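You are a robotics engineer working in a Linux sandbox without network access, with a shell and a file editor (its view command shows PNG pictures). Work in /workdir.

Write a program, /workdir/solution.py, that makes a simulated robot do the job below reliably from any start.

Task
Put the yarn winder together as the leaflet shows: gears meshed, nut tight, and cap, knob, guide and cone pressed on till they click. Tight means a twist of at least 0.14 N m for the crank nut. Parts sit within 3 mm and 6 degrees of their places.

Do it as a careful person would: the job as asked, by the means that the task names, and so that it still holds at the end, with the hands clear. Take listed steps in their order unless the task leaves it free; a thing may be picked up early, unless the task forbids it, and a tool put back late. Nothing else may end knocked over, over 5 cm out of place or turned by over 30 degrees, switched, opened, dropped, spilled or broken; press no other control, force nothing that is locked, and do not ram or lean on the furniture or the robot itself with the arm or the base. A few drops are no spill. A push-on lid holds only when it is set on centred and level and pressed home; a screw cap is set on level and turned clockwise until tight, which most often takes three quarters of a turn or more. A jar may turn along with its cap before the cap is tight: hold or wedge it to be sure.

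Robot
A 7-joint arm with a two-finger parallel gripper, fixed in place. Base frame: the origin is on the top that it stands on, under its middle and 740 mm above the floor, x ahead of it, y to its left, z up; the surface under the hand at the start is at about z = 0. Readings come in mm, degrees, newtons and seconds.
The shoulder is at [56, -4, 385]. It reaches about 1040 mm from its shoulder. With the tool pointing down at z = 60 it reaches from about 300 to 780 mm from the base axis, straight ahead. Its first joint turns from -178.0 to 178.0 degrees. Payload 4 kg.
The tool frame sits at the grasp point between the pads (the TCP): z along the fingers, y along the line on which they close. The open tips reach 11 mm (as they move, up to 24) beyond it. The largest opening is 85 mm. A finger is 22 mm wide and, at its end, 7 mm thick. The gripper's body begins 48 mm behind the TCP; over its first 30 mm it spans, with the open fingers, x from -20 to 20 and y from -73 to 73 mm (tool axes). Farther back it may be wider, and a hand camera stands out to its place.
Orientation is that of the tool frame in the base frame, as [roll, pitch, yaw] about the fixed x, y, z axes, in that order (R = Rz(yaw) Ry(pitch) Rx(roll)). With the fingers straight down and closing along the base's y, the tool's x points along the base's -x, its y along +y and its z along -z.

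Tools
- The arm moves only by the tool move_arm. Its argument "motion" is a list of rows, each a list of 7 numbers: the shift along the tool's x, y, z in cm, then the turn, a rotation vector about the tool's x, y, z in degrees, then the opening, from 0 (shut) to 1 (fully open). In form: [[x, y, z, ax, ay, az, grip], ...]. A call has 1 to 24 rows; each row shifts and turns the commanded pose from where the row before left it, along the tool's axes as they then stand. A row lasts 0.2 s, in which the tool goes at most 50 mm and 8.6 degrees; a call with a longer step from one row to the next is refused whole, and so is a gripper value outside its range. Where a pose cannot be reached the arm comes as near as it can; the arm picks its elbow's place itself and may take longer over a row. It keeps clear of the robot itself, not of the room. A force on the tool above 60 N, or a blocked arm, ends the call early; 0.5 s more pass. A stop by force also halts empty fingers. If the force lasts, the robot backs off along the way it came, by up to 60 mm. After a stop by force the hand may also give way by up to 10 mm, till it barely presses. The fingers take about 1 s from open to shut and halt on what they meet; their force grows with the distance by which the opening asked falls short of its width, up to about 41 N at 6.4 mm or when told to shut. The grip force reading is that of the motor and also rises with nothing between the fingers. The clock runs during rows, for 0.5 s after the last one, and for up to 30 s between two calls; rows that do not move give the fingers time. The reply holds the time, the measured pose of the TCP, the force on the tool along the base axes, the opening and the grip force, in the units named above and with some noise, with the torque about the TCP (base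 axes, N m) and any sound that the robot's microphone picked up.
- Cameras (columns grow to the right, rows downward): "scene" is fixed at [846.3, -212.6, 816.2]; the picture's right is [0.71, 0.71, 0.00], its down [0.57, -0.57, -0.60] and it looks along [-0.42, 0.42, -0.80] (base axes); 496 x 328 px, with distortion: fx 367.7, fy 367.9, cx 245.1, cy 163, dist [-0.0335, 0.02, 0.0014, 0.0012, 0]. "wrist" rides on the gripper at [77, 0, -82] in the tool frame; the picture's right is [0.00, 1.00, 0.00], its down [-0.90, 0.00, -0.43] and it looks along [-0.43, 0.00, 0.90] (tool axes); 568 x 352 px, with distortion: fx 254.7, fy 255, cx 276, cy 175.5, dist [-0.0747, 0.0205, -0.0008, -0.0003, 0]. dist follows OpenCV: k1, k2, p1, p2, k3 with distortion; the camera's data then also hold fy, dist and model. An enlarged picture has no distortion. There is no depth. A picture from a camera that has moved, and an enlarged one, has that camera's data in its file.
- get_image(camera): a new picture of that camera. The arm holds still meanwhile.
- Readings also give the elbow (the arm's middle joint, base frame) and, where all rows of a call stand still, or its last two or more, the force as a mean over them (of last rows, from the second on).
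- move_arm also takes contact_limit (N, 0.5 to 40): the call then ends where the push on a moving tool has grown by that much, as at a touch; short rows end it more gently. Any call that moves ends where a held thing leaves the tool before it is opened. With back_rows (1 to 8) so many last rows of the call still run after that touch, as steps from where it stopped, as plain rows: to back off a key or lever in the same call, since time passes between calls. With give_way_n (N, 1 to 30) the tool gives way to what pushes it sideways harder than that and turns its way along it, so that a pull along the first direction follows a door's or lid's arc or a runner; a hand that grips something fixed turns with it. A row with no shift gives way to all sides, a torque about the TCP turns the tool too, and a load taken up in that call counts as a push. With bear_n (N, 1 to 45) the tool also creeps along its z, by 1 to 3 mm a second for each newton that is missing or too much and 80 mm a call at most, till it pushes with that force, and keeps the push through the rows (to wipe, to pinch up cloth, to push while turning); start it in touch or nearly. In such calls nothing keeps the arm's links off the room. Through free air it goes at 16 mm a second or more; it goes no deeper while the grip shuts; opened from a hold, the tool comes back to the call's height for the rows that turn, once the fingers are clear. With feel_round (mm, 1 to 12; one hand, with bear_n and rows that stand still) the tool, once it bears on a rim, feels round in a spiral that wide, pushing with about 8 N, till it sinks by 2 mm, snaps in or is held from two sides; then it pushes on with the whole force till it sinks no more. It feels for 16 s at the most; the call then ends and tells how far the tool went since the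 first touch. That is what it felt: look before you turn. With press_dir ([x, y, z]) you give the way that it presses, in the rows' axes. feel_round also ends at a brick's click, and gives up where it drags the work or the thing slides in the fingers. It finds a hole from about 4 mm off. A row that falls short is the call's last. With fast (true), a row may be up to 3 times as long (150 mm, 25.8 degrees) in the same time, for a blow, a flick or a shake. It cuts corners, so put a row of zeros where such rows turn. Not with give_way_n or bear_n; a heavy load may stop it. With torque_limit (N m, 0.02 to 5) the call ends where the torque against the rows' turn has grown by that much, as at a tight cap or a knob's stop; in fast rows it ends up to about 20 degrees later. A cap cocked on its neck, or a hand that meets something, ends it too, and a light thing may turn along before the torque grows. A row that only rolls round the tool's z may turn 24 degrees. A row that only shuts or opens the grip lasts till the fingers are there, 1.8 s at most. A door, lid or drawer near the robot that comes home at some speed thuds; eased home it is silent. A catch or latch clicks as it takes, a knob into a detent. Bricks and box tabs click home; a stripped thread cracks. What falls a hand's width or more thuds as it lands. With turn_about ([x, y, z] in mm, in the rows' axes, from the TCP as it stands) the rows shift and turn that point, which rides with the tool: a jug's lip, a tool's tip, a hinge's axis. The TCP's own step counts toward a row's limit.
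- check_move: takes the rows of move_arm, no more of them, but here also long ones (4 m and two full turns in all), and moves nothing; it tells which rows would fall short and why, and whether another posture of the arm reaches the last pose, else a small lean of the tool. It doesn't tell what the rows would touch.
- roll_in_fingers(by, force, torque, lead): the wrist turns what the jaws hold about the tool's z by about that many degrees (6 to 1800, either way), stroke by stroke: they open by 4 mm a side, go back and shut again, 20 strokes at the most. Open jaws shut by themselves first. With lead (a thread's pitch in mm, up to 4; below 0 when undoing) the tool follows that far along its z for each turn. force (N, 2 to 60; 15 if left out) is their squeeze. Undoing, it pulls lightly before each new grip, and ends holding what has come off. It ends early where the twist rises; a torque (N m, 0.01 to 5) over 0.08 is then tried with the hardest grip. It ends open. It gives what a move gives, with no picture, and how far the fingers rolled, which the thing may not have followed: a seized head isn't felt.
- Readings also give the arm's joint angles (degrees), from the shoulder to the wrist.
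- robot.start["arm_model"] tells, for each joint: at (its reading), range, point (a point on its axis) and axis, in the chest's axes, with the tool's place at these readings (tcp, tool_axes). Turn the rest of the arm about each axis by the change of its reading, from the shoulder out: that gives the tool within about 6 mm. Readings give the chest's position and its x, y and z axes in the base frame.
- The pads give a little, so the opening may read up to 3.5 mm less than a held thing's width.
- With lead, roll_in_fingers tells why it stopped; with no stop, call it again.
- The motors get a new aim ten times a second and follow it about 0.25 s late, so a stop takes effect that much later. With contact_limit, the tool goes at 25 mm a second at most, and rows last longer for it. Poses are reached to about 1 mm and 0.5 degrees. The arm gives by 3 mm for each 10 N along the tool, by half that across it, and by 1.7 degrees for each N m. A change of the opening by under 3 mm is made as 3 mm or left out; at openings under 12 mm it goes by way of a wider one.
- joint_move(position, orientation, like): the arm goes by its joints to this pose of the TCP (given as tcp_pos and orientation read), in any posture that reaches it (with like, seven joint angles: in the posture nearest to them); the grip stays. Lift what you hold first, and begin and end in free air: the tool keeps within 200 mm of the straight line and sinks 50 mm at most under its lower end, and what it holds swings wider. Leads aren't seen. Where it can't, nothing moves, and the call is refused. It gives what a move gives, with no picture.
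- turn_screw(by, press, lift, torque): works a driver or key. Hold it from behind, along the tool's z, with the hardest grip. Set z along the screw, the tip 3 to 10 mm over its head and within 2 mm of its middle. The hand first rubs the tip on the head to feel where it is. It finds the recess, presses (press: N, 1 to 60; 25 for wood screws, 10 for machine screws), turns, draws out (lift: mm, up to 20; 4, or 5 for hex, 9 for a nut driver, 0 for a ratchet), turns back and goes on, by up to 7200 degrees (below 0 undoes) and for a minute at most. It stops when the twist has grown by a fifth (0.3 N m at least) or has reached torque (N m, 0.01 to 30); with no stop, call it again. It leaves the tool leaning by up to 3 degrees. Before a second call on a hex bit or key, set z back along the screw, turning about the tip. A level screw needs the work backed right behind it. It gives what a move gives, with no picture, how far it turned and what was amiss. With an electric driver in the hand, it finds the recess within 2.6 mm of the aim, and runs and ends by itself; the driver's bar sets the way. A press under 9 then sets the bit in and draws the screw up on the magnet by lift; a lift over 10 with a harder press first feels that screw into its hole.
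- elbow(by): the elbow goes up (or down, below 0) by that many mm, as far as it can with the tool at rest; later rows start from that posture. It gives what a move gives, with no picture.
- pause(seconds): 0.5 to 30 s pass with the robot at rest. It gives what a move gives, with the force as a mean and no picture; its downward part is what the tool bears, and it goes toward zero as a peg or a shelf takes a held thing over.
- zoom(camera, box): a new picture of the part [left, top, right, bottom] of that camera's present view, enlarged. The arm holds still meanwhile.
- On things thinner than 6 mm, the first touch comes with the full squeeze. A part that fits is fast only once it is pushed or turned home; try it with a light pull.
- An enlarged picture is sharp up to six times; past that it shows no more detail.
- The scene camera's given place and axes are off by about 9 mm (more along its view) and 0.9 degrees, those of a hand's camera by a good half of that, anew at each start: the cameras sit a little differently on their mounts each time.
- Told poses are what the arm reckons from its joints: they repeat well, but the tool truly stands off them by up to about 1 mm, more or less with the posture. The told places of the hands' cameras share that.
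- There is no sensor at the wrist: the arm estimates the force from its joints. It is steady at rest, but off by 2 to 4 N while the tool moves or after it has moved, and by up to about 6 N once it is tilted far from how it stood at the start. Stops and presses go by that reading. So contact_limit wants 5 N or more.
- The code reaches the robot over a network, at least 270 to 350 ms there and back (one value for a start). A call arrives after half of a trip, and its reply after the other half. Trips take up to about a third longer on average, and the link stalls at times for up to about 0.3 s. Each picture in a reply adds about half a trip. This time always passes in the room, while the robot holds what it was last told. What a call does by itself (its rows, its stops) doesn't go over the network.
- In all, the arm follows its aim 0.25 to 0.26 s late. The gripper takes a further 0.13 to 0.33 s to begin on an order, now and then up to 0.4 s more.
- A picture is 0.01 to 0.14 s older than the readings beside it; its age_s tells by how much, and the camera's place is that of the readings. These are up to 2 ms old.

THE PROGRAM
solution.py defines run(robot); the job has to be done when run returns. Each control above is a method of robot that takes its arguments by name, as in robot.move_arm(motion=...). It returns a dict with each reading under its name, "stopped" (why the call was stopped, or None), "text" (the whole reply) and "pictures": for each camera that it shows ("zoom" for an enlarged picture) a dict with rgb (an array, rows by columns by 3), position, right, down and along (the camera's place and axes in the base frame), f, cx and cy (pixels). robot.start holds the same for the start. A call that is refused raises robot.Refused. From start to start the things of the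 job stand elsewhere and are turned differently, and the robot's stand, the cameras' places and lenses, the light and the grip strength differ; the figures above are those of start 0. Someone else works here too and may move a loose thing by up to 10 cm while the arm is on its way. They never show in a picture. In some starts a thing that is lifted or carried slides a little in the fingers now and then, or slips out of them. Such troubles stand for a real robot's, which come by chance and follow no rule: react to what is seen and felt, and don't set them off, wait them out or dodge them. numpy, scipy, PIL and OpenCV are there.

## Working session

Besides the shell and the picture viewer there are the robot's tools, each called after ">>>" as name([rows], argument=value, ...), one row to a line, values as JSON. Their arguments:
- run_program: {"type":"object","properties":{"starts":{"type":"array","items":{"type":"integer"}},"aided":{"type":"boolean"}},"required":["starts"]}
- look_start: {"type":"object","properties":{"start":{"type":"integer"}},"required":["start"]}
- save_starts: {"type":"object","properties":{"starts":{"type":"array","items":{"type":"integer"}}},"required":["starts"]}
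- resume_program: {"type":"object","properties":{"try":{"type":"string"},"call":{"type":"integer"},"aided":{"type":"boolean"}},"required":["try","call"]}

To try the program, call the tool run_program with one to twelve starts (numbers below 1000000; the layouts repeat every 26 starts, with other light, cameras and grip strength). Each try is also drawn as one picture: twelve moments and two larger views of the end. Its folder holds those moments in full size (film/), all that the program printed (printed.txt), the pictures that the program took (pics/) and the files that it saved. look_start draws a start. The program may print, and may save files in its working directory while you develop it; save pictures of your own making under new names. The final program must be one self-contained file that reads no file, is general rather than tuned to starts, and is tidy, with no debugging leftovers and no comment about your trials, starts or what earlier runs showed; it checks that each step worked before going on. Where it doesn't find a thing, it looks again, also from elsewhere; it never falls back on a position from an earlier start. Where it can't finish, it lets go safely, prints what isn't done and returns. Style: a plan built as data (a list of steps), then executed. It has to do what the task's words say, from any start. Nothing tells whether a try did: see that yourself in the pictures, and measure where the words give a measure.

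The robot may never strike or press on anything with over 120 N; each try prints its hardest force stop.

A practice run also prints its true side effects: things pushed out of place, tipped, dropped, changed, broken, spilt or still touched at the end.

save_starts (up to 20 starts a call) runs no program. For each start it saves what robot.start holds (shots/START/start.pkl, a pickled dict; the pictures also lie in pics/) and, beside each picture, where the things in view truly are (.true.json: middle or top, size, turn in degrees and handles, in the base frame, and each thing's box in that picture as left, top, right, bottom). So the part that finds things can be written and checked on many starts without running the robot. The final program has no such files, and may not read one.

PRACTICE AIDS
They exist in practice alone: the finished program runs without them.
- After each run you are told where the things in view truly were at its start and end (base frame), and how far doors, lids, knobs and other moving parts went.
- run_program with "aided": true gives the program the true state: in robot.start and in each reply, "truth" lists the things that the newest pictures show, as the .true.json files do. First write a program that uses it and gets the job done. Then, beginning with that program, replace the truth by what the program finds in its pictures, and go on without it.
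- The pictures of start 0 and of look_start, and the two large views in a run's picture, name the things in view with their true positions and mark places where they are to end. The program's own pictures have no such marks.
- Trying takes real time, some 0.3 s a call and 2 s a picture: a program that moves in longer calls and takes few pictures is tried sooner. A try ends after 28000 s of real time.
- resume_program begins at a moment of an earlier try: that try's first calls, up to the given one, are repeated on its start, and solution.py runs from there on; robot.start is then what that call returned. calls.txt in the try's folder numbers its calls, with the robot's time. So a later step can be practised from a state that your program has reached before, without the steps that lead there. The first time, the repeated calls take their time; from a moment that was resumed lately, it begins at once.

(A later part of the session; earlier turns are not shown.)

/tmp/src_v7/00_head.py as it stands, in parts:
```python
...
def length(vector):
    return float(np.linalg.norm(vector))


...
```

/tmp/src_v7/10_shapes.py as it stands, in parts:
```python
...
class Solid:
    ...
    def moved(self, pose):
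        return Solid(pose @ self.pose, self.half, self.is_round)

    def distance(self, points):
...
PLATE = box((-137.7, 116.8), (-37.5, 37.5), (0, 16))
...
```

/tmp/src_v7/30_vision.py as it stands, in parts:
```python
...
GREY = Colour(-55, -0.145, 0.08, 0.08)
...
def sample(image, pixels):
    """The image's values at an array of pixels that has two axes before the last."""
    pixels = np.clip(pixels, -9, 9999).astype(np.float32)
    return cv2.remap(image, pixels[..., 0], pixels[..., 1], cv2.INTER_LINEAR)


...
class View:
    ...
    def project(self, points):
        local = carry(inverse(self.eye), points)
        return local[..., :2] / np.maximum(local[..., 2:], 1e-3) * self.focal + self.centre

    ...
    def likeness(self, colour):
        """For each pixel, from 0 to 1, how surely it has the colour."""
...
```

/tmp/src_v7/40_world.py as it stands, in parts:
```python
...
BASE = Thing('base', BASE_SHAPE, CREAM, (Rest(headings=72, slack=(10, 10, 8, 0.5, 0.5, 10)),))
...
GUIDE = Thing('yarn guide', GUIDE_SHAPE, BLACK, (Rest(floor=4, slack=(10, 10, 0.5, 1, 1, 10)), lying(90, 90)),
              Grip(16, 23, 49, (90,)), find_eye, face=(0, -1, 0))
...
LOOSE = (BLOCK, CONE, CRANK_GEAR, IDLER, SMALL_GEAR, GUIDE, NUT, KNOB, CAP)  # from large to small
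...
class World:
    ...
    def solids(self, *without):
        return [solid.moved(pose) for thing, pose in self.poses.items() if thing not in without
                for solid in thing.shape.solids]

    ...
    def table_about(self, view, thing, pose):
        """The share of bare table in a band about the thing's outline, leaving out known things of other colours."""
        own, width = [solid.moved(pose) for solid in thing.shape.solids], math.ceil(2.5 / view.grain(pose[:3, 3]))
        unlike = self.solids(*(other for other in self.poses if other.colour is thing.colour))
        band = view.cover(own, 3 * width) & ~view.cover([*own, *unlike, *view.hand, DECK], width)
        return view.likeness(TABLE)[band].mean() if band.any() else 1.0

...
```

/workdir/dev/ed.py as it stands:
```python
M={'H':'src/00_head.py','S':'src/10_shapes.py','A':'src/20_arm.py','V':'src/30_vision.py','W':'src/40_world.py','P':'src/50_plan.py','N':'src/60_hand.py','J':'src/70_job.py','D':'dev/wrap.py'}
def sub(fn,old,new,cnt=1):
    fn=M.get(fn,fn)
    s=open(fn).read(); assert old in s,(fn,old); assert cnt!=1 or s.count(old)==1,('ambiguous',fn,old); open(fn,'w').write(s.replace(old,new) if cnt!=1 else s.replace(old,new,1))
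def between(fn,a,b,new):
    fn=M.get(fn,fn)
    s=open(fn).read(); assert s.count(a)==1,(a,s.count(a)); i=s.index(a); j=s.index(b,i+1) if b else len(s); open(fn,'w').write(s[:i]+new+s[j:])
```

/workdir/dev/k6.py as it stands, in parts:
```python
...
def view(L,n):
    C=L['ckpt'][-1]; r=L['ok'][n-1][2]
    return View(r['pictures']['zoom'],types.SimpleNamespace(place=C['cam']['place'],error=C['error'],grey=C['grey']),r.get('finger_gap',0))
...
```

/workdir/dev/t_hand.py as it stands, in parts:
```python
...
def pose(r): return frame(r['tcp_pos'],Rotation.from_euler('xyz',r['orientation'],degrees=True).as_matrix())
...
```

```bash
cd /workdir && cat src/40_world.py && cat dev/m6.py dev/m7.py
```

```text
# --------------------------------------------------------------------------------------- things

@dataclass(frozen=True, eq=False)
class Grip:
    """The round stretch of a part that the pads may close on, and its length if it can be held by its ends.

    `tilts` are those of its axis at which the part may be let go; from some it tips into a rest by itself.
    """
    width: float
    low: float
    high: float
    tilts: tuple = (0,)
    ends: float = 0.0
    axis: np.ndarray = field(default_factory=frame)


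@dataclass(frozen=True, eq=False)
class Rest:
    """A way to lie: the tilts of the thing's axis, its rolls about that, and how many headings tell it apart."""
    tilts: tuple = (0,)
    headings: int = 1
    rolls: tuple = (0,)
    floor: float = 0.0
    slack: tuple = (10, 10, 0.5, 0.3, 0.3, 10)


@dataclass(frozen=True, eq=False)
class Thing:
    """Its first rest is the one that it comes in. `settle` decides what its outline leaves open.

    `face` points to the side from which it is best seen; a fit has to score `sure` to count.
    """
    name: str
    shape: Shape
    colour: Colour
    rests: tuple = ()
    grip: Grip = None
    settle: callable = None
    face: tuple = (0, 0, 0)
    sure: float = 0.3

    def laid(self, axes, floor=0.0):
        """The pose with these axes that has its middle over the origin and its foot on `floor`."""
        middle = axes @ self.shape.middle
        return frame((-middle[0], -middle[1], floor - (self.shape.cloud @ axes[2]).min()), axes)

    def end_for_end(self, pose):
        return pose @ frame(2 * self.shape.middle, turn(180, 0, 0))

    @functools.cache
    def resting(self, rest):
        axis = self.grip.axis[:3, :3] if self.grip else np.eye(3)
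        return np.array([self.laid(pointing(yaw, tilt) @ turn(0, 0, roll) @ axis.T, rest.floor)
                         for tilt in rest.tilts for yaw in np.arange(0, 360, 360 / rest.headings)
                         for roll in rest.rolls])


def find_pin(view, pose, blockers):
    """The crank gear's pose, turned so that its pin is where the view shows bare metal of its shape."""
    poses = np.array([spun(pose, angle) for angle in range(0, 360, 2)])
    points = carry_each(poses @ CRANK_PIN, np.outer((4, 8, 12, 16), UP))
    metal = sample(cv2.GaussianBlur(view.likeness(GREY), (0, 0), 1.5 / view.grain(pose[:3, 3])), view.project(points))
    pose = poses[(metal * view.shows(points.reshape(-1, 3), blockers).reshape(metal.shape)).sum(1).argmax()]
    slack = (2, 2, 0.5, 0.2, 0.2, 1)
    found = max((fit(PIN, spun(pose, angle) @ CRANK_PIN, [view], slack, blockers, reaches=(2, 1, 0.6))
                 for angle in range(-12, 13, 4)), key=lambda find: find.support)
    return spun(pose, heading(carry(inverse(pose), found.pose[:3, 3])))


def find_eye(view, pose, blockers):
    """The guide's pose, turned so that its eye is as a closer picture from the same place shows it.

    The glints on the wire allow several fits, so they are averaged by their support.
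    """
    view, slack = view.camera.close(carry(pose, EYE_SHAPE.middle), 30), (1.5, 1.5, 1, 0.3, 0.3, 8)
    finds = [fit(EYE, spun(pose, angle), [view], slack, blockers, pose[:3, :3], reaches=(2, 1, 0.6, 0.6))
             for angle in range(0, 360, 12)]
    facing = sum(find.pose[:3, 0] * math.exp(find.support / 2) for find in finds)
    return spun(pose, heading(facing @ pose[:3, :3]))


def find_bore(view, pose, blockers):
    """The knob's pose, end for end if need be: its groove is nearer to the end with the bore."""
    rim = circle(48)
    rim = rim[rim @ unit(carry(inverse(pose), view.eye[:3, 3]) * (1, 1, 0)) > 0.7] * 8.45
    heights = np.arange(10, 30.1, 0.2)
    light = sample(view.logs.mean(2), view.project(carry(pose, rim + UP * heights[:, None, None]))).mean(1)
    groove = heights[(ndimage.median_filter(light, 21) - light).argmax()]
    return pose if groove < 20 else KNOB.end_for_end(pose)


def find_hub(view, pose, blockers):
    """The cone's pose, rolled about its barrel so that its slanting hub is where the view shows it.

    Its distance is then sought afresh, as the outline tells little about that.
    """
    poses = [spun(pose @ BARREL, angle) @ inverse(BARREL) for angle in range(0, 360, 12)]
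    flange = [CONE_SHAPE.solids[0].moved(pose), *blockers]
    pose = max(poses, key=lambda rolled: fit(HUB, rolled, [view], (1,) * 6, flange, reaches=(1.2,)).support)
    ray = unit(carry(pose, CONE_SHAPE.middle) - view.eye[:3, 3])
    return max((fit(CONE, shifted(pose, ray * depth), [view], ANY_WAY, blockers, reaches=(2, 1, 0.6, 0.6))
                for depth in range(-8, 13, 4)), key=lambda find: find.support).pose


def lying(tilt, roll=0):
    return Rest((tilt,), 36, (roll,), slack=(10, 10, 0.5, 1, 1, 10))


ANY_WAY = (10, 10, 6, 10, 10, 10)
UPRIGHT, UPSIDE_DOWN, PROPPED = Rest(), Rest((180,)), Rest((15,), 8, floor=2, slack=ANY_WAY)

BASE = Thing('base', BASE_SHAPE, CREAM, (Rest(headings=72, slack=(10, 10, 8, 0.5, 0.5, 10)),))
LEAFLET = Thing('leaflet', LEAFLET_SHAPE, WHITE)
BLOCK = Thing('peg block', BLOCK_SHAPE, WOOD, (Rest(headings=48),), sure=0.6)
PIN = Thing('crank pin', PIN_SHAPE, GREY)
EYE = Thing('eye of the guide', EYE_SHAPE, SHINY)
HUB = Thing('hub of the cone', Shape(CONE_SHAPE.forms[1:], CONE_SHAPE.solids[3:]), WHITE)
SMALL_GEAR = Thing('small gear', SMALL_GEAR_SHAPE, WHITE, (UPRIGHT, lying(108)), Grip(19, 18, 40, (0, 108)))
IDLER = Thing('idler gear', IDLER_SHAPE, YELLOW, (UPRIGHT, PROPPED), Grip(19, 12.5, 24))
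CRANK_GEAR = Thing('crank gear', CRANK_GEAR_SHAPE, RED, (UPRIGHT, PROPPED), Grip(21.6, 12.5, 24), find_pin)
NUT = Thing('crank nut', NUT_SHAPE, BLACK, (UPRIGHT, lying(90), UPSIDE_DOWN),
            Grip(26, 2.5, 15, (0, 20, 90, 106), 15), sure=0.4)
CAP = Thing('axle cap', CAP_SHAPE, BLUE, (UPRIGHT, lying(90), UPSIDE_DOWN),
            Grip(18, 2.2, 13, (0, 20, 90, 110), 15), sure=0.4)
KNOB = Thing('crank knob', KNOB_SHAPE, WOOD, (lying(90), UPRIGHT), Grip(17, 10, 37, (0, 90), 40), find_bore, sure=0.45)
GUIDE = Thing('yarn guide', GUIDE_SHAPE, BLACK, (Rest(floor=4, slack=(10, 10, 0.5, 1, 1, 10)), lying(90, 90)),
              Grip(16, 23, 49, (90,)), find_eye, face=(0, -1, 0))
CONE = Thing('winding cone', CONE_SHAPE, WHITE, (Rest((107, 92, 77), 24, (0, 90, 180, 270), slack=ANY_WAY),),
             Grip(35, 8, 80, (107,), axis=BARREL), find_hub, face=(0, 0, -1), sure=0.38)
LOOSE = (BLOCK, CONE, CRANK_GEAR, IDLER, SMALL_GEAR, GUIDE, NUT, KNOB, CAP)  # from large to small


# ---------------------------------------------------------------------------------------- world

CORNER, EXTENT = np.array([-400.0, -1120.0]), np.array([1680, 2240])
COARSE, FINE = 8, 2
BARE, TALL = -99.0, 900.0
WALL_DEPTH, ELBOW_BERTH = 110, 100


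def grid(cell, corner=CORNER, extent=EXTENT):
    """The middles of the cells of a grid on the table, as an array of points by x and y."""
    xs, ys = (start + np.arange(cell / 2, size, cell) for start, size in zip(corner, extent))
    return np.stack(np.broadcast_arrays(xs[:, None], ys, 0.0), -1)


class Room:
    """The height of all that is in the hand's way over each spot of the table, and poses that led to setbacks.

    What may be tall over a wide area counts as a wall, which the elbow has to keep off as well.
    """

    def __init__(self, unknown, clouds, snags):
        self.snags = snags
        split = np.ones((COARSE // FINE,) * 2, np.float32)
        walls = ndimage.distance_transform_edt(unknown == TALL, COARSE) > WALL_DEPTH
        self.wall_distance = np.kron(ndimage.distance_transform_edt(~walls, COARSE) - WALL_DEPTH, split)
        self.heights = np.kron(unknown, split)
        for cloud in clouds:
            np.maximum.at(self.heights, self.cells(cloud), cloud[:, 2])
        self.grown = {}

    def cells(self, points):
        return tuple(np.clip(((points[..., i] - CORNER[i]) / FINE).astype(int), 0, self.heights.shape[i] - 1)
                     for i in (0, 1))

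    def clears(self, poses, cloud, aside, above):
        """For each pose of the tool, whether its cloud keeps these distances beside and above everything."""
        if aside not in self.grown:
            cells = round(aside / FINE)
            square = cv2.dilate(self.heights, np.ones((2 * (cells // 2) + 1,) * 2, np.uint8))
            cross = cv2.getStructuringElement(cv2.MORPH_CROSS, (3, 3))
            self.grown[aside] = np.maximum(cv2.dilate(square, cross, iterations=cells - cells // 2), 0)
        points = carry_each(np.float32(poses), np.float32(cloud))
        return (points[..., 2] > self.grown[aside][self.cells(points)] + above).all(1)

    def cramp(self, poses):
        """For each pose of the tool, the cost of the elbow coming close to a wall."""
        return 5 * np.maximum(ELBOW_BERTH - self.wall_distance[self.cells(elbows_for(poses))], 0)

    def space(self, points, height=0):
        """How far each point on the table is from the nearest thing over this height."""
        taken = cv2.dilate(self.heights, np.ones((3, 3), np.uint8)) > height
        return cv2.distanceTransform(np.uint8(~taken), cv2.DIST_L2, 5)[self.cells(points)] * FINE


class World:
    """What the pictures have shown: where the known things are, and how tall the rest may be."""

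    def __init__(self, camera):
        self.camera = camera
        self.poses = {}
        self.doubted = set(LOOSE)
        self.fallen = set()
        self.decoys = []
        self.snags = []
        self.views = []
        self.last_known = {}
        self.fixed = {BASE, LEAFLET}
        self.ground = grid(COARSE)
        self.unknown = np.full(self.ground.shape[:2], TALL, np.float32)

    def solids(self, *without):
        return [solid.moved(pose) for thing, pose in self.poses.items() if thing not in without
                for solid in thing.shape.solids]

    def blockers(self, *without):
        """What is known to stand in the way of a look."""
        return [DECK, *self.solids(*without, *self.doubted)]

    def middle(self, thing):
        return carry(self.poses[thing], thing.shape.middle)

    def room(self, *without):
        out = self.ground - SHOULDER
        radius, ahead = np.hypot(out[..., 0], out[..., 1]), out[..., 0] > 0.25 * np.abs(out[..., 1])
        unknown = np.where(radius < np.where(ahead, 490, 230), np.minimum(self.unknown, 300), self.unknown)
        unknown[DECK.distance(self.ground + UP * DECK.pose[2, 3]) < 12] = BARE
        if LEAFLET in self.poses:
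            unknown[LEAFLET_SHAPE.solids[1].moved(self.poses[LEAFLET]).distance(self.ground) < 14] = BARE
        clouds = [carry(pose, thing.shape.cloud) for thing, pose in self.poses.items() if thing not in without]
        if DECK not in without:
            clouds.append(DECK.surface(6))
        return Room(unknown, [PILLARS.cloud, *clouds], self.snags)

    def carve(self, view):
        """Lowers the unknown to the steep lines of sight that end on the table or on a known thing."""
        free = cv2.morphologyEx(np.uint8(view.likeness(TABLE) > 0.5), cv2.MORPH_CLOSE, np.ones((3, 3), np.uint8))
        _, labels, stats, _ = cv2.connectedComponentsWithStats(free)
        free = (labels > 0) & (stats[labels, cv2.CC_STAT_AREA] > 1500)
        free = (free | view.cover(self.solids(LEAFLET, *self.doubted), 4)) & ~view.cover(view.hand, 3)
        steep = np.linalg.norm(self.ground - view.eye[:3, 3], axis=-1) < 2 * view.eye[2, 3]
        for level in range(0, 450, 15):
            higher = steep & (self.unknown > level)
            columns, rows = np.round(np.clip(view.project(self.ground[higher] + UP * level), -1, 9999)).astype(int).T
            seen = (columns >= 0) & (rows >= 0) & (columns < view.size[1]) & (rows < view.size[0])
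            seen[seen] = free[rows[seen], columns[seen]]
            self.unknown[higher] = np.where(seen, level or BARE, self.unknown[higher])

    def map_out(self, base):
        """Starts afresh from this pose of the base and the views taken so far."""
        self.poses = {BASE: frame(base[:3, 3] * (1, 1, 0), turn(0, 0, heading(base[:3, 0])))}
        self.unknown[:] = TALL
        for view in self.views:
            self.carve(view)
        self.place_leaflet()

    def place_leaflet(self):
        """Finds the leaflet by its lower edge: a line of its length that faces the base, with table in front."""
        along = np.arange(-200, 201, 10)
        marks = [(x, y, -1) for x in along for y in (10, 26)] + [(x, y, 1) for x in along for y in (-10, -22)]
        marks = np.array(marks + [(x, y, 3) for x in (-238, -224, 224, 238) for y in (-10, 0, 10)], float)
        bare = np.float32(self.unknown < 0) * 2 - 1
        best = 0.45
        for yaw in range(-24, 25, 2):
            axes = spun(self.poses[BASE], yaw)[:3, :3]
            feet = carry(self.poses[BASE], grid(6, (-150, 50), (300, 300)).reshape(-1, 3))
            cells = (feet[:, None, :2] + marks[:, :2] @ axes[:2, :2].T - CORNER) / COARSE - 0.5
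            scores = sample(bare, cells[..., ::-1]) @ marks[:, 2] / np.abs(marks[:, 2]).sum()
            if scores.max() > best:
                best, self.poses[LEAFLET] = scores.max(), frame(feet[scores.argmax()] * (1, 1, 0), axes)

    def evidence(self, view, thing, colour):
        """For each pixel: 1 where it may show the thing in this colour, below 0 where it shows something else."""
        evidence = view.likeness(colour) - (1 - view.likeness(thing.colour)) * (0.3 + 0.7 * view.likeness(TABLE))
        shades = (CREAM, WHITE) if thing.colour in (CREAM, WHITE) else (thing.colour,)
        unlike = [other for other in self.poses if other is not LEAFLET and other.colour not in shades]
        evidence[view.cover(view.hand + self.solids(thing, *unlike, *self.doubted), 2)] = -0.1
        return evidence

    def sightings(self, view, thing):
        """Places where the view shows a patch of the thing's colour and size on the table."""
        bulk = thing.shape.bulk[0].moved(thing.resting(thing.rests[0])[0])
        size = np.sqrt(np.sort(bulk.half)[1:].prod())
        centre = self.poses.get(BASE, frame(view.eye[:3, 3]))[:2, 3]
        points = grid(max(2.5, size / 4), centre - 620, (1240, 1240)) + UP * bulk.pose[2, 3]
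        pixels, spread = view.project(points), size / max(2.5, size / 4)
        like = sample(np.maximum(self.evidence(view, thing, thing.colour), 0), pixels)
        table = cv2.GaussianBlur(sample(view.likeness(TABLE), pixels), (0, 0), 1.6 * spread)
        near, round_about = (cv2.GaussianBlur(like, (0, 0), k * spread) for k in (0.55, 1.6))
        promise = (near - round_about) * np.minimum(table * 4, 1) * (PILLARS.solids[0].distance(points) > 20)
        peaks = (promise > 0.15) & (promise == ndimage.maximum_filter(promise, int(3 * spread)))
        peaks[peaks] = ~DECK.hides(points[peaks], view.eye[:3, 3])
        far = np.linalg.norm(points[peaks][:, :2] - centre, axis=1) / 480
        return list(points[peaks][np.argsort(-promise[peaks] / (1 + far ** 6))])

    def floor_under(self, view, thing, point):
        """The height of the surface that a fallen thing lies on, if the view shows it at the point."""
        tops = [0.0]
        for other in (self.fixed | {BLOCK}) & set(self.poses) - {LEAFLET}:
            bulk = other.shape.bulk[0].moved(self.poses[other])
            top = bulk.corners[:, 2].max()
            if bulk.distance(view.at_height(view.project(point), top + 10) - UP * 11) < 0:
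                tops.append(top)
        return max(tops) if thing in self.fallen else 0.0

    def holders(self, thing):
        """The poses in which the thing may stand in a holder."""
        return [self.poses[BLOCK] @ hole for hole in BLOCK_HOLES] if thing is GUIDE and BLOCK in self.poses else []

    def guesses(self, view, thing, point):
        """Poses, each with its slack, that may explain the thing's colour near the point."""
        if thing in self.poses and length(self.middle(thing) - point) < 25:
            yield self.poses[thing], (3, 3, 0.5, 1, 1, 3)
            if thing in self.fallen and UPSIDE_DOWN in thing.rests:
                yield thing.end_for_end(self.poses[thing]), (3, 3, 0.5, 1, 1, 3)
        if self.holders(thing):
            yield from ((pose, (2, 2, 0.5, 1, 1, 3)) for pose in self.holders(thing)
                        if length(pose[:2, 3] - point[:2]) < 40)
            if thing not in self.fallen:
                return
        colours, rests = [thing.colour], thing.rests[:1]
        if thing in self.fallen:
            colours, rests = {thing.colour, replace(thing.colour, gloss=0)}, thing.rests
        for evidence, rest in itertools.product([self.evidence(view, thing, colour) for colour in colours], rests):
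            poses = thing.resting(rest).copy()
            poses[:, 2, 3] += self.floor_under(view, thing, point)
            poses[:, :2, 3] += view.at_height(view.project(point), carry(poses[0], thing.shape.middle)[2])[:2]
            tried, matches = [], match_silhouettes(view, evidence, thing.shape, poses)
            for pose, fill in matches:
                axis = (pose @ thing.grip.axis)[:3, 2] if thing.grip else pose[:3, 0]
                is_new = all(angle_between(axis, other) > 12 for other in tried)
                if is_new and len(tried) < 6 and fill > max(0.1, 0.7 * matches[0][1]):
                    tried.append(axis)
                    yield pose, rest.slack

    def recognise(self, view, thing, point):
        """The find that best explains what the view shows near the point."""
        blockers = self.blockers(thing)

        def best_fit(guesses):
            reaches = np.geomspace(max(2.0, thing.shape.radius / 10), 0.6, 5)
            return max(((fit(thing, pose, [view], slack, blockers, reaches=reaches), slack) for pose, slack in guesses),
                       key=lambda pair: pair[0].support, default=(Find(), None))

        best, slack = best_fit(self.guesses(view, thing, point))
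        if 0 < best.score < thing.sure + 0.15 and (thing.shape.radius < 45 or thing is BASE):
            steps = [0 * UP, *circle(6) * 3.5, *circle(9) * 7.5]
            spins = (-5, 0, 5) if thing is BASE else (0,)
            best, _ = best_fit((shifted(spun(best.pose, spin), step), slack) for step in steps for spin in spins)
        if thing in self.fallen and best.score > 0:
            leaning = fit(thing, best.pose, [view], ANY_WAY, blockers)
            best, slack = (leaning, ANY_WAY) if leaning.beats(best) else (best, slack)
        if thing.settle and best.score > thing.sure / 2:
            best = fit(thing, thing.settle(view, best.pose, blockers), [view], slack, blockers, reaches=(2, 1, 0.6))
        return best

    def portrait(self, thing, point):
        return self.camera.close(point, 1.25 * thing.shape.radius + 12)

    def table_about(self, view, thing, pose):
        """The share of bare table in a band about the thing's outline, leaving out known things of other colours."""
        own, width = [solid.moved(pose) for solid in thing.shape.solids], math.ceil(2.5 / view.grain(pose[:3, 3]))
        unlike = self.solids(*(other for other in self.poses if other.colour is thing.colour))
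        band = view.cover(own, 3 * width) & ~view.cover([*own, *unlike, *view.hand, DECK], width)
        return view.likeness(TABLE)[band].mean() if band.any() else 1.0

    def is_credible(self, view, thing, find):
        """Whether a find stands out from its surroundings, keeps out of larger things, and is no shadow."""
        bulk = thing.shape.bulk[0].moved(find.pose)
        middle = bulk.pose[:3, 3]
        stands_out = find.score * (self.table_about(view, thing, find.pose) + 0.2) > thing.sure
        larger = [PLATE.moved(self.poses[BASE]), *self.solids(*LOOSE[LOOSE.index(thing):], *self.fixed, *self.doubted)]
        is_clear = min(solid.distance(middle) for solid in larger) > 0.7 * bulk.half.min()
        grey = sample(view.likeness(GREY), view.project((bulk.corners + middle) / 2)[None]).mean()
        return stands_out and is_clear and (thing is not GUIDE or grey > 0.4)

    def examine(self, thing, point):
        """Takes a close picture at the point and tells whether the thing is there; notes its pose."""
        view = self.portrait(thing, point)
        find = self.recognise(view, thing, point)
        is_there = find.score > thing.sure and self.is_credible(view, thing, find)
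        if is_there:
            self.poses[thing], self.last_known[thing] = find.pose, carry(find.pose, thing.shape.middle)
            self.doubted.discard(thing)
        else:
            self.decoys.append((thing, point))
        return is_there

    def measure(self, thing, pose, slack):
        """Takes a close picture of the thing and fits it."""
        view = self.portrait(thing, carry(pose, thing.shape.middle))
        return fit(thing, pose, [view], slack, self.blockers(thing))

    def resettle(self, thing):
        """Sees how a thing that sits on its post is turned by now."""
        view = self.portrait(thing, self.middle(thing))
        self.poses[thing] = thing.settle(view, self.poses[thing], self.solids(thing))

    def lose(self, thing, pose):
        """Notes that the thing has fallen somewhere near the pose."""
        self.doubted.add(thing)
        self.fallen.add(thing)
        self.last_known[thing] = pose[:3, 3] * (1, 1, 0)

    def promising(self, thing, points):
        """The points, with those last at which the thing was sought in vain."""
        return sorted(points, key=lambda point: sum(sought is thing and length(point - decoy) < 25
                                                    for sought, decoy in self.decoys))

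    def leads(self, thing):
        """Places about which to look for the thing, the likeliest first."""
        if thing in self.last_known:
            yield from [self.last_known[thing]] * 2
        elif self.holders(thing):
            yield from [self.middle(BLOCK)] * 2
        else:
            seen = [self.sightings(view, thing)[:2] for view in self.views]
            yield from self.promising(thing, [point for points in itertools.zip_longest(*seen)
                                              for point in points if point is not None])[:3]
        yield from self.middle(BASE) + np.vstack([np.zeros(3), circle(8) * 300])

    def nearest_part(self, part, reach):
        """The loose part that lies closest to this one, if any is within the reach."""
        cloud = carry(self.poses[part], part.shape.cloud)
        gaps = {other: min(solid.moved(self.poses[other]).distance(cloud).min() for solid in other.shape.solids)
                for other in self.poses if other.grip and other not in (part, *self.fixed)}
        return min((other for other in gaps if gaps[other] < reach), key=gaps.get, default=None)

    def has_left(self, view, thing):
        """Whether the view shows bare table where the thing was."""
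        bulk = thing.shape.bulk[0]
        points = carry(self.poses[thing] @ bulk.pose, circle(8) * bulk.half * 0.5)
        points = points[view.shows(points, self.solids(thing), 8)]
        bare = view.likeness(TABLE) - view.likeness(thing.colour)
        return len(points) > 4 and np.median(sample(bare, view.project(points)[None])) > 0.5

    def glance(self):
        """Takes a wide picture, notices what has moved, and seeks all that is in doubt."""
        view = self.camera.wide()
        self.doubted |= {thing for thing in self.poses if thing not in self.fixed and self.has_left(view, thing)}
        if GUIDE in self.doubted - self.fallen:
            self.doubted.add(BLOCK)
        for thing in LOOSE:
            if thing in self.doubted:
                points = [carry(pose, thing.shape.middle) for pose in self.holders(thing)]
                if thing in self.fallen or thing is not GUIDE:
                    points += self.sightings(view, thing)
                points = [point for point in points if view.shows(point[None], border=12)[0]
                          and angle_between(view.eye[:3, 3] - point, UP) < 55]
                any(self.examine(thing, point) for point in self.promising(thing, points)[:2])
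        self.carve(view)
import sys; sys.path.insert(0, '/workdir/dev')
from m1 import *
run = 'runs/063_start1112'
L = pickle.load(open('runs/065_start1112/log.pkl', 'rb')); C = L['ckpt'][3]
cam = Cam(C['cam']['place']); V = lambda n: View(pic(run, f'{n:03d}_zoom'), cam, 0)
views = [V(n) for n in (4, 6, 9)]; cam.balance(views); cam.error = C['error']
w = World(cam); w.views = views + [V(n) for n in (16, 24, 32)]; w.map_out(C['poses']['base'])
for n, p in ((52, (84., 344.5, 8.5)), (270, (65.7, 345.7, 8.4)), (323, (436, 121, 8.5))):
    v = V(n); f = w.recognise(v, KNOB, np.array(p)); print(n, f.score, w.table_about(v, KNOB, f.pose), w.is_credible(v, KNOB, f))
import sys; sys.path.insert(0, '/workdir/dev')
from m1 import *
run = 'runs/067_start1121'
L = pickle.load(open('runs/066_start601/log.pkl', 'rb')); C = L['ckpt'][3]
cam = Cam(C['cam']['place']); V = lambda n: View(pic(run, f'{n:03d}_zoom'), cam, 0)
ns = sorted(int(f[-13:-10]) for f in glob.glob(run + '/pics/*_zoom.json'))
cam.balance([V(n) for n in ns[:3]])
object.__setattr__(GUIDE, 'settle', None)
w = World(cam); w.poses = {BASE: C['poses']['base'], BLOCK: C['poses']['peg block']}; w.doubted = {GUIDE}
for n in (322, 338, 354, 370, 386, 348, 364):
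    v = V(n)
    f = max((fit(GUIDE, shifted(spun(C['poses']['yarn guide'], 0), d), [v], (8, 8, 8, 1, 1, 3), w.blockers(GUIDE)) for d in itertools.product((-8, 0, 8), repeat=3)), key=lambda f: f.support)
    bulk = GUIDE.shape.bulk[0].moved(f.pose)
    grey = sample(v.likeness(GREY), v.project((bulk.corners + bulk.pose[:3, 3]) / 2)[None]).mean()
    share = w.table_about(v, GUIDE, f.pose)
    print(n, f'score {f.score:.2f} table {share:.2f} weighted {f.score * (share + 0.2):.2f} grey {grey:.2f}', w.is_credible(v, GUIDE, f))
```

```bash
cd /workdir && cat > /tmp/e1.py <<'EOF'
import sys; sys.path.insert(0, '/workdir/dev')
from ed import *
sub('W', '''    def is_credible(self, view, thing, find):
        """Whether a find stands out from its surroundings, keeps out of larger things, and is no shadow."""
        bulk = thing.shape.bulk[0].moved(find.pose)
        middle = bulk.pose[:3, 3]
        stands_out = find.score * (self.table_about(view, thing, find.pose) + 0.2) > thing.sure
        larger = [PLATE.moved(self.poses[BASE]), *self.solids(*LOOSE[LOOSE.index(thing):], *self.fixed, *self.doubted)]
        is_clear = min(solid.distance(middle) for solid in larger) > 0.7 * bulk.half.min()
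        grey = sample(view.likeness(GREY), view.project((bulk.corners + middle) / 2)[None]).mean()
        return stands_out and is_clear and (thing is not GUIDE or grey > 0.4)
''', '''    def misses(self, thing, point):
        """How often the thing was sought in vain near the point."""
        return sum(sought is thing and length(point - decoy) < 25 for sought, decoy in self.decoys)

    def is_credible(self, view, thing, find):
        """Whether a find keeps out of larger things and stands out from the table, or as the guide from shadows.

        A find that keeps coming up while nothing better does may have less bare table about it.
        """
        bulk = thing.shape.bulk[0].moved(find.pose)
        middle = bulk.pose[:3, 3]
        larger = [PLATE.moved(self.poses[BASE]), *self.solids(*LOOSE[LOOSE.index(thing):], *self.fixed, *self.doubted)]
        if min(solid.distance(middle) for solid in larger) < 0.7 * bulk.half.min():
            return False
        if thing is GUIDE:
            return sample(view.likeness(GREY), view.project((bulk.corners + middle) / 2)[None]).mean() > 0.4
        allowance = 0.2 + 0.05 * self.misses(thing, middle)
        return find.score * (self.table_about(view, thing, find.pose) + allowance) > thing.sure
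''')
sub('W', '''        return sorted(points, key=lambda point: sum(sought is thing and length(point - decoy) < 25
                                                    for sought, decoy in self.decoys))
''', '''        return sorted(points, key=lambda point: self.misses(thing, point))
''')
EOF
python /tmp/e1.py && cat dev/build.sh && dev/build.sh && python dev/m6.py && python dev/m7.py
```

```text
#!/bin/sh
# build.sh [final|drop [parts]]
cd /workdir; cat src/*.py > solution.py
[ "$1" = final ] || cat dev/wrap.py >> solution.py
[ "$1" = drop ] && cat dev/drop.py >> solution.py && [ -n "$2" ] && echo "_WHICH = '$2'" >> solution.py
python3 -m py_compile solution.py && python3 -c "import solution" && wc -l solution.py
2242 solution.pyTraceback (most recent call last):
  File "/workdir/dev/m6.py", line 9, in <module>
    v = V(n); f = w.recognise(v, KNOB, np.array(p)); print(n, f.score, w.table_about(v, KNOB, f.pose), w.is_credible(v, KNOB, f))
                  ~~~~~~~~~~~^^^^^^^^^^^^^^^^^^^^^^
  File "/workdir/solution.py", line 2154, in new
    if after: after(self, r, *a, **k)
              ~~~~~^^^^^^^^^^^^^^^^^^
  File "/workdir/solution.py", line 2179, in _rec
    _log('recognise', thing.name, np.array(point), _desc(thing, r)); _S['fits'].append((view.n, thing.name, r.pose, r.score, view.camera.error))
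                                                                                        ^^^^^^
AttributeError: 'View' object has no attribute 'n'
```

```bash
cd /workdir && cat src/70_job.py
```

```text
# ------------------------------------------------------------------------------------------ job

SPINS = np.arange(0, 360, 15)
NUT_PITCH, SNUG_TWIST, TIGHT_TWIST = 1.0, 0.2, 0.28
HARDEST_PUSH = 36
TOLERANCE = 3
ATTEMPTS = 6
EASY, HOPELESS = 80, 1000


@dataclass(frozen=True, eq=False)
class Seat:
    """Where a part ends on its host, and how far above that it meets its post.

    `slants` bounds the hand's slant from the part's axis; `wishes` prices the part's SPINS.
    """
    part: Thing
    host: Thing
    place: np.ndarray
    entry: float
    slants: tuple = (0, 0)
    wishes: np.ndarray = field(default_factory=lambda: np.zeros(len(SPINS)))


class Job:
    """The steps of the job. Each checks its result and raises a Setback if that is amiss."""

    def __init__(self, robot):
        self.hand = Hand(robot)
        self.arm, self.camera, self.world = self.hand.arm, self.hand.camera, self.hand.world
        self.setbacks = 0

    @property
    def variation(self):
        """An angle by which to look from elsewhere after a setback."""
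        return (0, 20, -20)[self.setbacks % 3]

    def survey(self):
        """Looks over the whole table from high up and finds the base."""
        arm, world = self.arm, self.world
        foot = SHOULDER * (1, 1, 0)
        out = (arm.pose[:3, 3] - foot) * (1, 1, 0)
        high = shifted(arm.aim, UP * max(0, 400 - arm.aim[2, 3]))
        arm.opening = 0.0
        arm.go(high, shifted(high, -unit(out) * max(0, length(out) - 430)))
        spin, side = math.copysign(160, arm.joints[6]), math.copysign(1, out[1])
        views = []
        for bearing in side * (np.array([50, 0, -50]) + self.variation):
            lookout = frame(foot + turn(0, 0, bearing) @ (370, 0, 500), turn(0, 0, bearing + spin) @ DOWN)
            self.hand.swing(joints_for(lookout)[0])
            views.append(self.camera.wide())
        world.views += views
        self.camera.balance(views)
        find = max((world.recognise(view, BASE, point) for view in views for point in world.sightings(view, BASE)[:2]),
                   key=lambda find: find.score, default=Find())
        if find.score < 0.38 - 0.03 * self.setbacks:
            raise Setback('the base is nowhere to be seen')
        world.map_out(find.pose)

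    def calibrate(self):
        """Measures the base from three sides, and with that how the camera truly sits on the hand."""
        world, camera, sides = self.world, self.camera, []
        for spin in np.array([110, 0, -110]) * math.copysign(1, self.arm.joints[6]) + self.variation:
            def wish(backs, joints):
                return np.abs(joints[:, 6] - spin) + 60 * np.abs(backs[:, 2] - 0.85)

            self.hand.look_at(world.middle(BASE), 270, wish, BASE)
            world.views.append(camera.wide())
            find = world.recognise(world.views[-1], BASE, world.middle(BASE))
            if find.score > BASE.sure / 2:
                views = [camera.close(carry(find.pose, (x, 0, 25)), 60) for x in (-95, -10, 75)]
                find = fit(BASE, find.pose, views, (10, 10, 10, 1, 1, 3), reaches=(3, 2, 1, 0.6, 0.6))
                if find.score > BASE.sure:
                    sides.append((views, find.pose))
        if len(sides) < 3:
            raise Setback('the base could not be measured from all sides')
        for _ in range(3):
            base, misfit = camera.calibrate([(views[1], pose) for views, pose in sides], LANDMARKS)
            sides = [(views, fit(BASE, base, views, (1.5, 1.5, 1.5, 0.2, 0.2, 0.3), reaches=(2, 1, 0.6, 0.6)).pose)
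                     for views, _ in sides]
        if misfit > 1:
            camera.error = frame()
            raise Setback('the views of the base disagree')
        world.map_out(base)

    def find_parts(self):
        """Finds every part, so that the hand can keep clear of them all."""
        self.world.glance()
        if GUIDE in self.world.doubted:
            with contextlib.suppress(Setback):
                self.hand.seek(BLOCK)
        for thing in LOOSE:
            if thing.grip:
                self.hand.seek(thing)

    def clear_base(self, *spared):
        """Sets aside the parts that lie on the base or against it, as far as they can be taken."""
        world = self.world
        for part in LOOSE:
            if part.grip and part in world.poses and part not in (*world.fixed, *spared):
                feet = carry(inverse(world.poses[BASE]) @ world.poses[part], part.shape.cloud) * (1, 1, 0)
                if PLATE.distance(feet).min() < 8:
                    self.hand.set_aside(part)

    def home(self, seat):
        return self.world.poses[seat.host] @ seat.place

    def seating(self, seat, pose, room):
        """The best transfer of the part from the pose to its seat, or None."""
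        targets = np.array([spun(self.home(seat), spin) for spin in SPINS])
        holds = picks(seat.part, pose, side_holds(seat.part, seat.slants), room, self.arm.joints, 300)
        return transfer(seat.part, pose, holds, targets, seat.wishes, room)

    def prospect(self, seat, pose, room):
        """The cost of seating the part from the pose. If that cannot be done, it is a help that it can be stood up."""
        plan = self.seating(seat, pose, room)
        if plan:
            return plan.cost
        holds = picks(seat.part, pose, side_holds(seat.part, (0, 54)), room, self.arm.joints, 1)
        return HOPELESS + holds.costs.min(initial=HOPELESS)

    def detour(self, seat, pose, room):
        """The transfer that lays the part where its prospect is best, and that prospect."""
        best, least = None, math.inf
        for plan in itertools.islice(layings(seat.part, pose, room, self.arm.joints), 12):
            cost = self.prospect(seat, plan.target, room)
            if cost < least:
                best, least = plan, cost
            if least < EASY:
                break
        return best, least

    def choose_transfer(self, seat):
        """Plans how to bring the part to its seat; first moves it, or what hems it in, if that helps."""
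        hand, world, part = self.hand, self.world, seat.part
        for attempt in range(5):
            hand.inspect(part)
            pose, room = world.poses[part], world.room(part)
            plan = self.seating(seat, pose, room)
            if plan and (attempt or plan.cost < EASY):
                return plan
            detour, onward = self.detour(seat, pose, room)
            if plan and plan.cost < onward + 25:
                return plan
            if detour:
                hand.lay(detour)
            elif not hand.draw_out(part):
                neighbour = world.nearest_part(part, 60 + 40 * self.setbacks)
                if attempt and neighbour:
                    hand.set_aside(neighbour)
        raise Setback(f'there is no way to take the {part.name}')

    def height(self, seat):
        """How far the load is above its seat."""
        return self.hand.load_pose[2, 3] - self.home(seat)[2, 3]

    def thread(self, seat, target):
        """Lowers the load on to its post, feeling for the hole if need be. Gives the force read in free air."""
        hand, arm = self.hand, self.arm
        for search in (4, 8):
            hand.hover(target, seat.entry + 7)
            idle = arm.force
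            arm.feel(shifted(target, -UP * 1.5) @ hand.load.hold, 8)
            hand.check_way(False)
            if self.height(seat) > seat.entry - 4:
                arm.creep([], 10, idle, feel_round=search)
                hand.check_way(False)
            if self.height(seat) < seat.entry - 4:
                return idle
            hand.lift(HOVER)
        raise Setback(f'the {seat.part.name} does not go on to its post')

    def misturn(self, seat, pose):
        """The angle by which a part in this pose is turned from how its seat lies."""
        return heading(self.home(seat)[:3, :3].T @ pose[:3, 0])

    def perch(self, seat):
        """The pose of the part on its seat, turned as it is now."""
        return spun(self.home(seat), self.misturn(seat, self.world.poses[seat.part]))

    def height_seen(self, seat):
        """How far above its seat the camera shows the part on its post; infinite if it is not there."""
        world, part, pose = self.world, seat.part, self.perch(seat)
        view = world.portrait(part, carry(pose, part.shape.middle))
        find = max((fit(part, shifted(pose, UP * rise), [view], (0.5, 0.5, 4, 0.5, 0.5, 4), world.solids(part))
                    for rise in np.arange(0, seat.entry, 6)), key=lambda find: find.support)
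        return find.pose[2, 3] - pose[2, 3] if find.score > part.sure / 2 else math.inf

    def check_seated(self, seat):
        """Checks by sight, if need be from a second side, that the part is on its seat."""
        world, part = self.world, seat.part
        seen = self.height_seen(seat)
        if abs(seen) > TOLERANCE:
            self.hand.look_anew(part, world.middle(part), NEAR)
            seen = self.height_seen(seat)
        world.poses[part] = self.perch(seat)
        if seen == math.inf:
            world.lose(part, world.poses[part])
            raise Setback(f'the {part.name} is not on its post')
        if abs(seen) > TOLERANCE:
            world.poses[part] = shifted(world.poses[part], UP * seen)
            raise Setback(f'the {part.name} is {seen:.0f} mm off its seat')

    def release(self, seat, idle):
        self.hand.let_go(idle)
        self.check_seated(seat)

    def mesh(self, seat, idle):
        """Turns a gear to and fro under a light push until its teeth drop between those of its neighbour."""
        hand, arm = self.hand, self.arm
        for angle in (8, -16, 20, -24, 28, -32):
            if self.height(seat) < 1.5:
                break
            gear = arm.aim @ inverse(hand.load.hold)
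            arm.creep([pose @ hand.load.hold for pose in line(gear, spun(gear, angle), swing=2)], 6, idle)
            hand.check_way(False)
            arm.feel(shifted(arm.aim, -UP * (self.height(seat) + 1.5)), 8)
        if self.height(seat) > 6:
            hand.lift(seat.entry)
            raise Setback(f'the {seat.part.name} does not mesh')
        self.release(seat, idle)

    def press(self, seat, idle):
        """Presses harder and harder until the part clicks, and lets go."""
        for _ in range(20):
            push = (self.arm.force - idle)[2]
            if self.arm.clicks or push > HARDEST_PUSH or self.height(seat) < -8:
                break
            self.arm.bear(push + 12, idle)
        if not self.arm.clicks:
            self.hand.lift(seat.entry + HOVER)
            raise Setback(f'the {seat.part.name} does not click')
        self.hand.let_go(idle)

    def turn_in_place(self, seat, holds):
        """Grasps the part on its seat and turns it towards how the seat lies. Gives the force read before that."""
        hand, arm, world, part = self.hand, self.arm, self.world, seat.part
        pose = world.poses[part] = self.perch(seat)
        room = world.room(part)
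        plan = swivel(part, pose, -self.misturn(seat, pose), picks(part, pose, holds, room, arm.joints, 30), room)
        hand.grasp(plan)
        idle = arm.force
        arm.follow([stage @ inverse(pose) @ arm.aim for stage in line(pose, plan.target, swing=5)])
        hand.check_way(False)
        return idle

    def align(self, seat, idle):
        """Lets go of the guide to see how it faces, turns it as in the leaflet, and presses it in.

        Large turns are made from above, by its eye.
        """
        hand, world, part = self.hand, self.world, seat.part
        is_askew = self.setbacks < 3
        for turns in range(4):
            if not is_askew or self.arm.clicks or self.height(seat) > TOLERANCE:
                break
            hand.let_go(idle)
            world.poses[part] = self.perch(seat)
            hand.look_anew(part, world.middle(part), NEAR)
            world.examine(part, world.middle(part))
            is_askew = turns < 3 and abs(self.misturn(seat, world.poses[part])) > 8
            idle = self.turn_in_place(seat, EYE_HOLDS if is_askew else side_holds(part, seat.slants))
        self.press(seat, idle)

    def mount(self, seat, fasten):
        """Takes the part, lowers it on to its post, and leaves the rest to `fasten`."""
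        hand, world = self.hand, self.world
        self.clear_base(seat.part)
        if seat.host is not BASE:
            hand.look_anew(seat.host, world.middle(seat.host), NEAR)
            world.resettle(seat.host)
        plan = self.choose_transfer(seat)
        hand.take(plan)
        self.arm.clicks = 0
        fasten(self, seat, self.thread(seat, plan.target))
        world.fixed.add(seat.part)

    def tighten(self, seat):
        """Runs the nut down until it is snug, nips it tight, and checks by sight that it is down."""
        hand, arm, world = self.hand, self.arm, self.world
        width = NUT.grip.width
        poses = np.array([frame(UP * (6 + fingertip(width)), turn(0, 0, spin) @ DOWN) for spin in SPINS])
        nut, room = world.poses[NUT], world.room(NUT)
        costs = sum(crowding(spun(nut @ poses, stroke), width + PLAY, room) for stroke in (45, 90, 135))
        costs = costs + 0.2 * np.abs(joints_for(nut @ poses)[:, 6] - 90)
        holds = picks(NUT, nut, Holds(width, poses, costs), room, arm.joints, 1)
        if not len(holds.poses):
            raise Setback('the nut cannot be reached from above')
        hand.approach(NUT, width, holds.poses[0])
        for _ in range(6):
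            is_tight = arm.screw(900, SNUG_TWIST, NUT_PITCH)
            if 'stopped' in arm.text:
                break
        if is_tight:
            arm.screw(30, TIGHT_TWIST, NUT_PITCH)
        arm.jaws(width + PLAY)
        hand.withdraw()
        self.check_seated(seat)
        if not is_tight:
            raise Setback('the nut is not tight')

    def stand_clear(self):
        """Leaves what may still be in the fingers, and draws the hand well back from the winder."""
        for leave in (self.hand.park_load, self.hand.lower_load):
            with contextlib.suppress(Setback):
                if self.hand.load:
                    leave()
        with contextlib.suppress(Setback):
            if BASE in self.world.poses:
                self.hand.look_anew(BASE, self.world.middle(BASE), 380)

    def attempt(self, step):
        """Does the step, again and again if it meets setbacks or a fit breaks down. Tells whether it is done."""
        self.setbacks = 0
        while self.setbacks < ATTEMPTS:
            try:
                if self.hand.load:
                    self.hand.park_load()
                step.action(self, *step.arguments)
                return True
            except (Setback, ValueError, cv2.error) as setback:
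                print(f'{step.title}: {setback}')
                self.world.snags.append(self.hand.goal)
                self.setbacks += 1
        return False


@dataclass(frozen=True)
class Step:
    title: str
    action: callable
    arguments: tuple = ()


def raised(pose, height):
    return pose @ frame(UP * height)


SMALL_GEAR_SEAT = Seat(SMALL_GEAR, BASE, raised(SPINDLE, 18), entry=32, slants=(0, 72))
IDLER_SEAT = Seat(IDLER, BASE, raised(AXLE, 18), entry=34.5)
CRANK_GEAR_SEAT = Seat(CRANK_GEAR, BASE, raised(CRANK, 18), entry=38, wishes=0.2 * np.abs(wrapped(SPINS + 45)))
NUT_START = Seat(NUT, BASE, raised(CRANK, 48.7), entry=7.3, slants=(0, 45))
NUT_SEAT = Seat(NUT, BASE, raised(CRANK, 42.3), entry=13.7)
CAP_SEAT = Seat(CAP, BASE, raised(AXLE, 43.2), entry=9.3, slants=(0, 45))
KNOB_SEAT = Seat(KNOB, CRANK_GEAR, CRANK_PIN, entry=16, slants=(0, 72))
GUIDE_SEAT = Seat(GUIDE, BASE, raised(SOCKET, 16.7), entry=19.3, slants=(54, 80),
                  wishes=np.where(SPINS, 0.1 * np.abs(wrapped(SPINS)), -50))
CONE_SEAT = Seat(CONE, BASE, raised(SPINDLE, 58), entry=14, slants=(0, 90))

PLAN = [
    Step('survey the table', Job.survey),
    Step('calibrate the camera', Job.calibrate),
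    Step('find the parts', Job.find_parts),
    Step('put on the small gear', Job.mount, (SMALL_GEAR_SEAT, Job.mesh)),
    Step('mesh the idler gear', Job.mount, (IDLER_SEAT, Job.mesh)),
    Step('mesh the crank gear', Job.mount, (CRANK_GEAR_SEAT, Job.mesh)),
    Step('put on the nut', Job.mount, (NUT_START, Job.release)),
    Step('tighten the nut', Job.tighten, (NUT_SEAT,)),
    Step('press on the cap', Job.mount, (CAP_SEAT, Job.press)),
    Step('press on the knob', Job.mount, (KNOB_SEAT, Job.press)),
    Step('press in the guide', Job.mount, (GUIDE_SEAT, Job.align)),
    Step('press on the cone', Job.mount, (CONE_SEAT, Job.press)),
]


def run(robot):
    job = Job(robot)
    for done, step in enumerate(PLAN):
        if not job.attempt(step):
            print('Not done:', ', '.join(step.title for step in PLAN[done:]))
            break
    job.stand_clear()
```

```bash
cd /workdir && dev/build.sh final && python dev/m6.py && python dev/m7.py; awk 'length > 120' solution.py
```

```text
2135 solution.py
52 0.49330442470212676 0.0 False
270 0.559833210757284 0.24405313 False
323 0.7991047908644479 1.0 True
322 score 0.42 table 0.41 weighted 0.26 grey 0.98 True
338 score 0.39 table 0.58 weighted 0.30 grey 0.95 True
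354 score 0.42 table 0.42 weighted 0.26 grey 0.99 True
370 score 0.38 table 0.56 weighted 0.28 grey 0.94 True
386 score 0.41 table 0.41 weighted 0.25 grey 0.99 True
348 score 0.56 table 0.91 weighted 0.63 grey 0.72 True
364 score 0.54 table 1.00 weighted 0.64 grey 0.72 True
```

```bash
cd /workdir && cp solution.py /tmp/final_v8.py && rm -rf /tmp/src_v8 && cp -r src /tmp/src_v8
```

```text
(no output)
```

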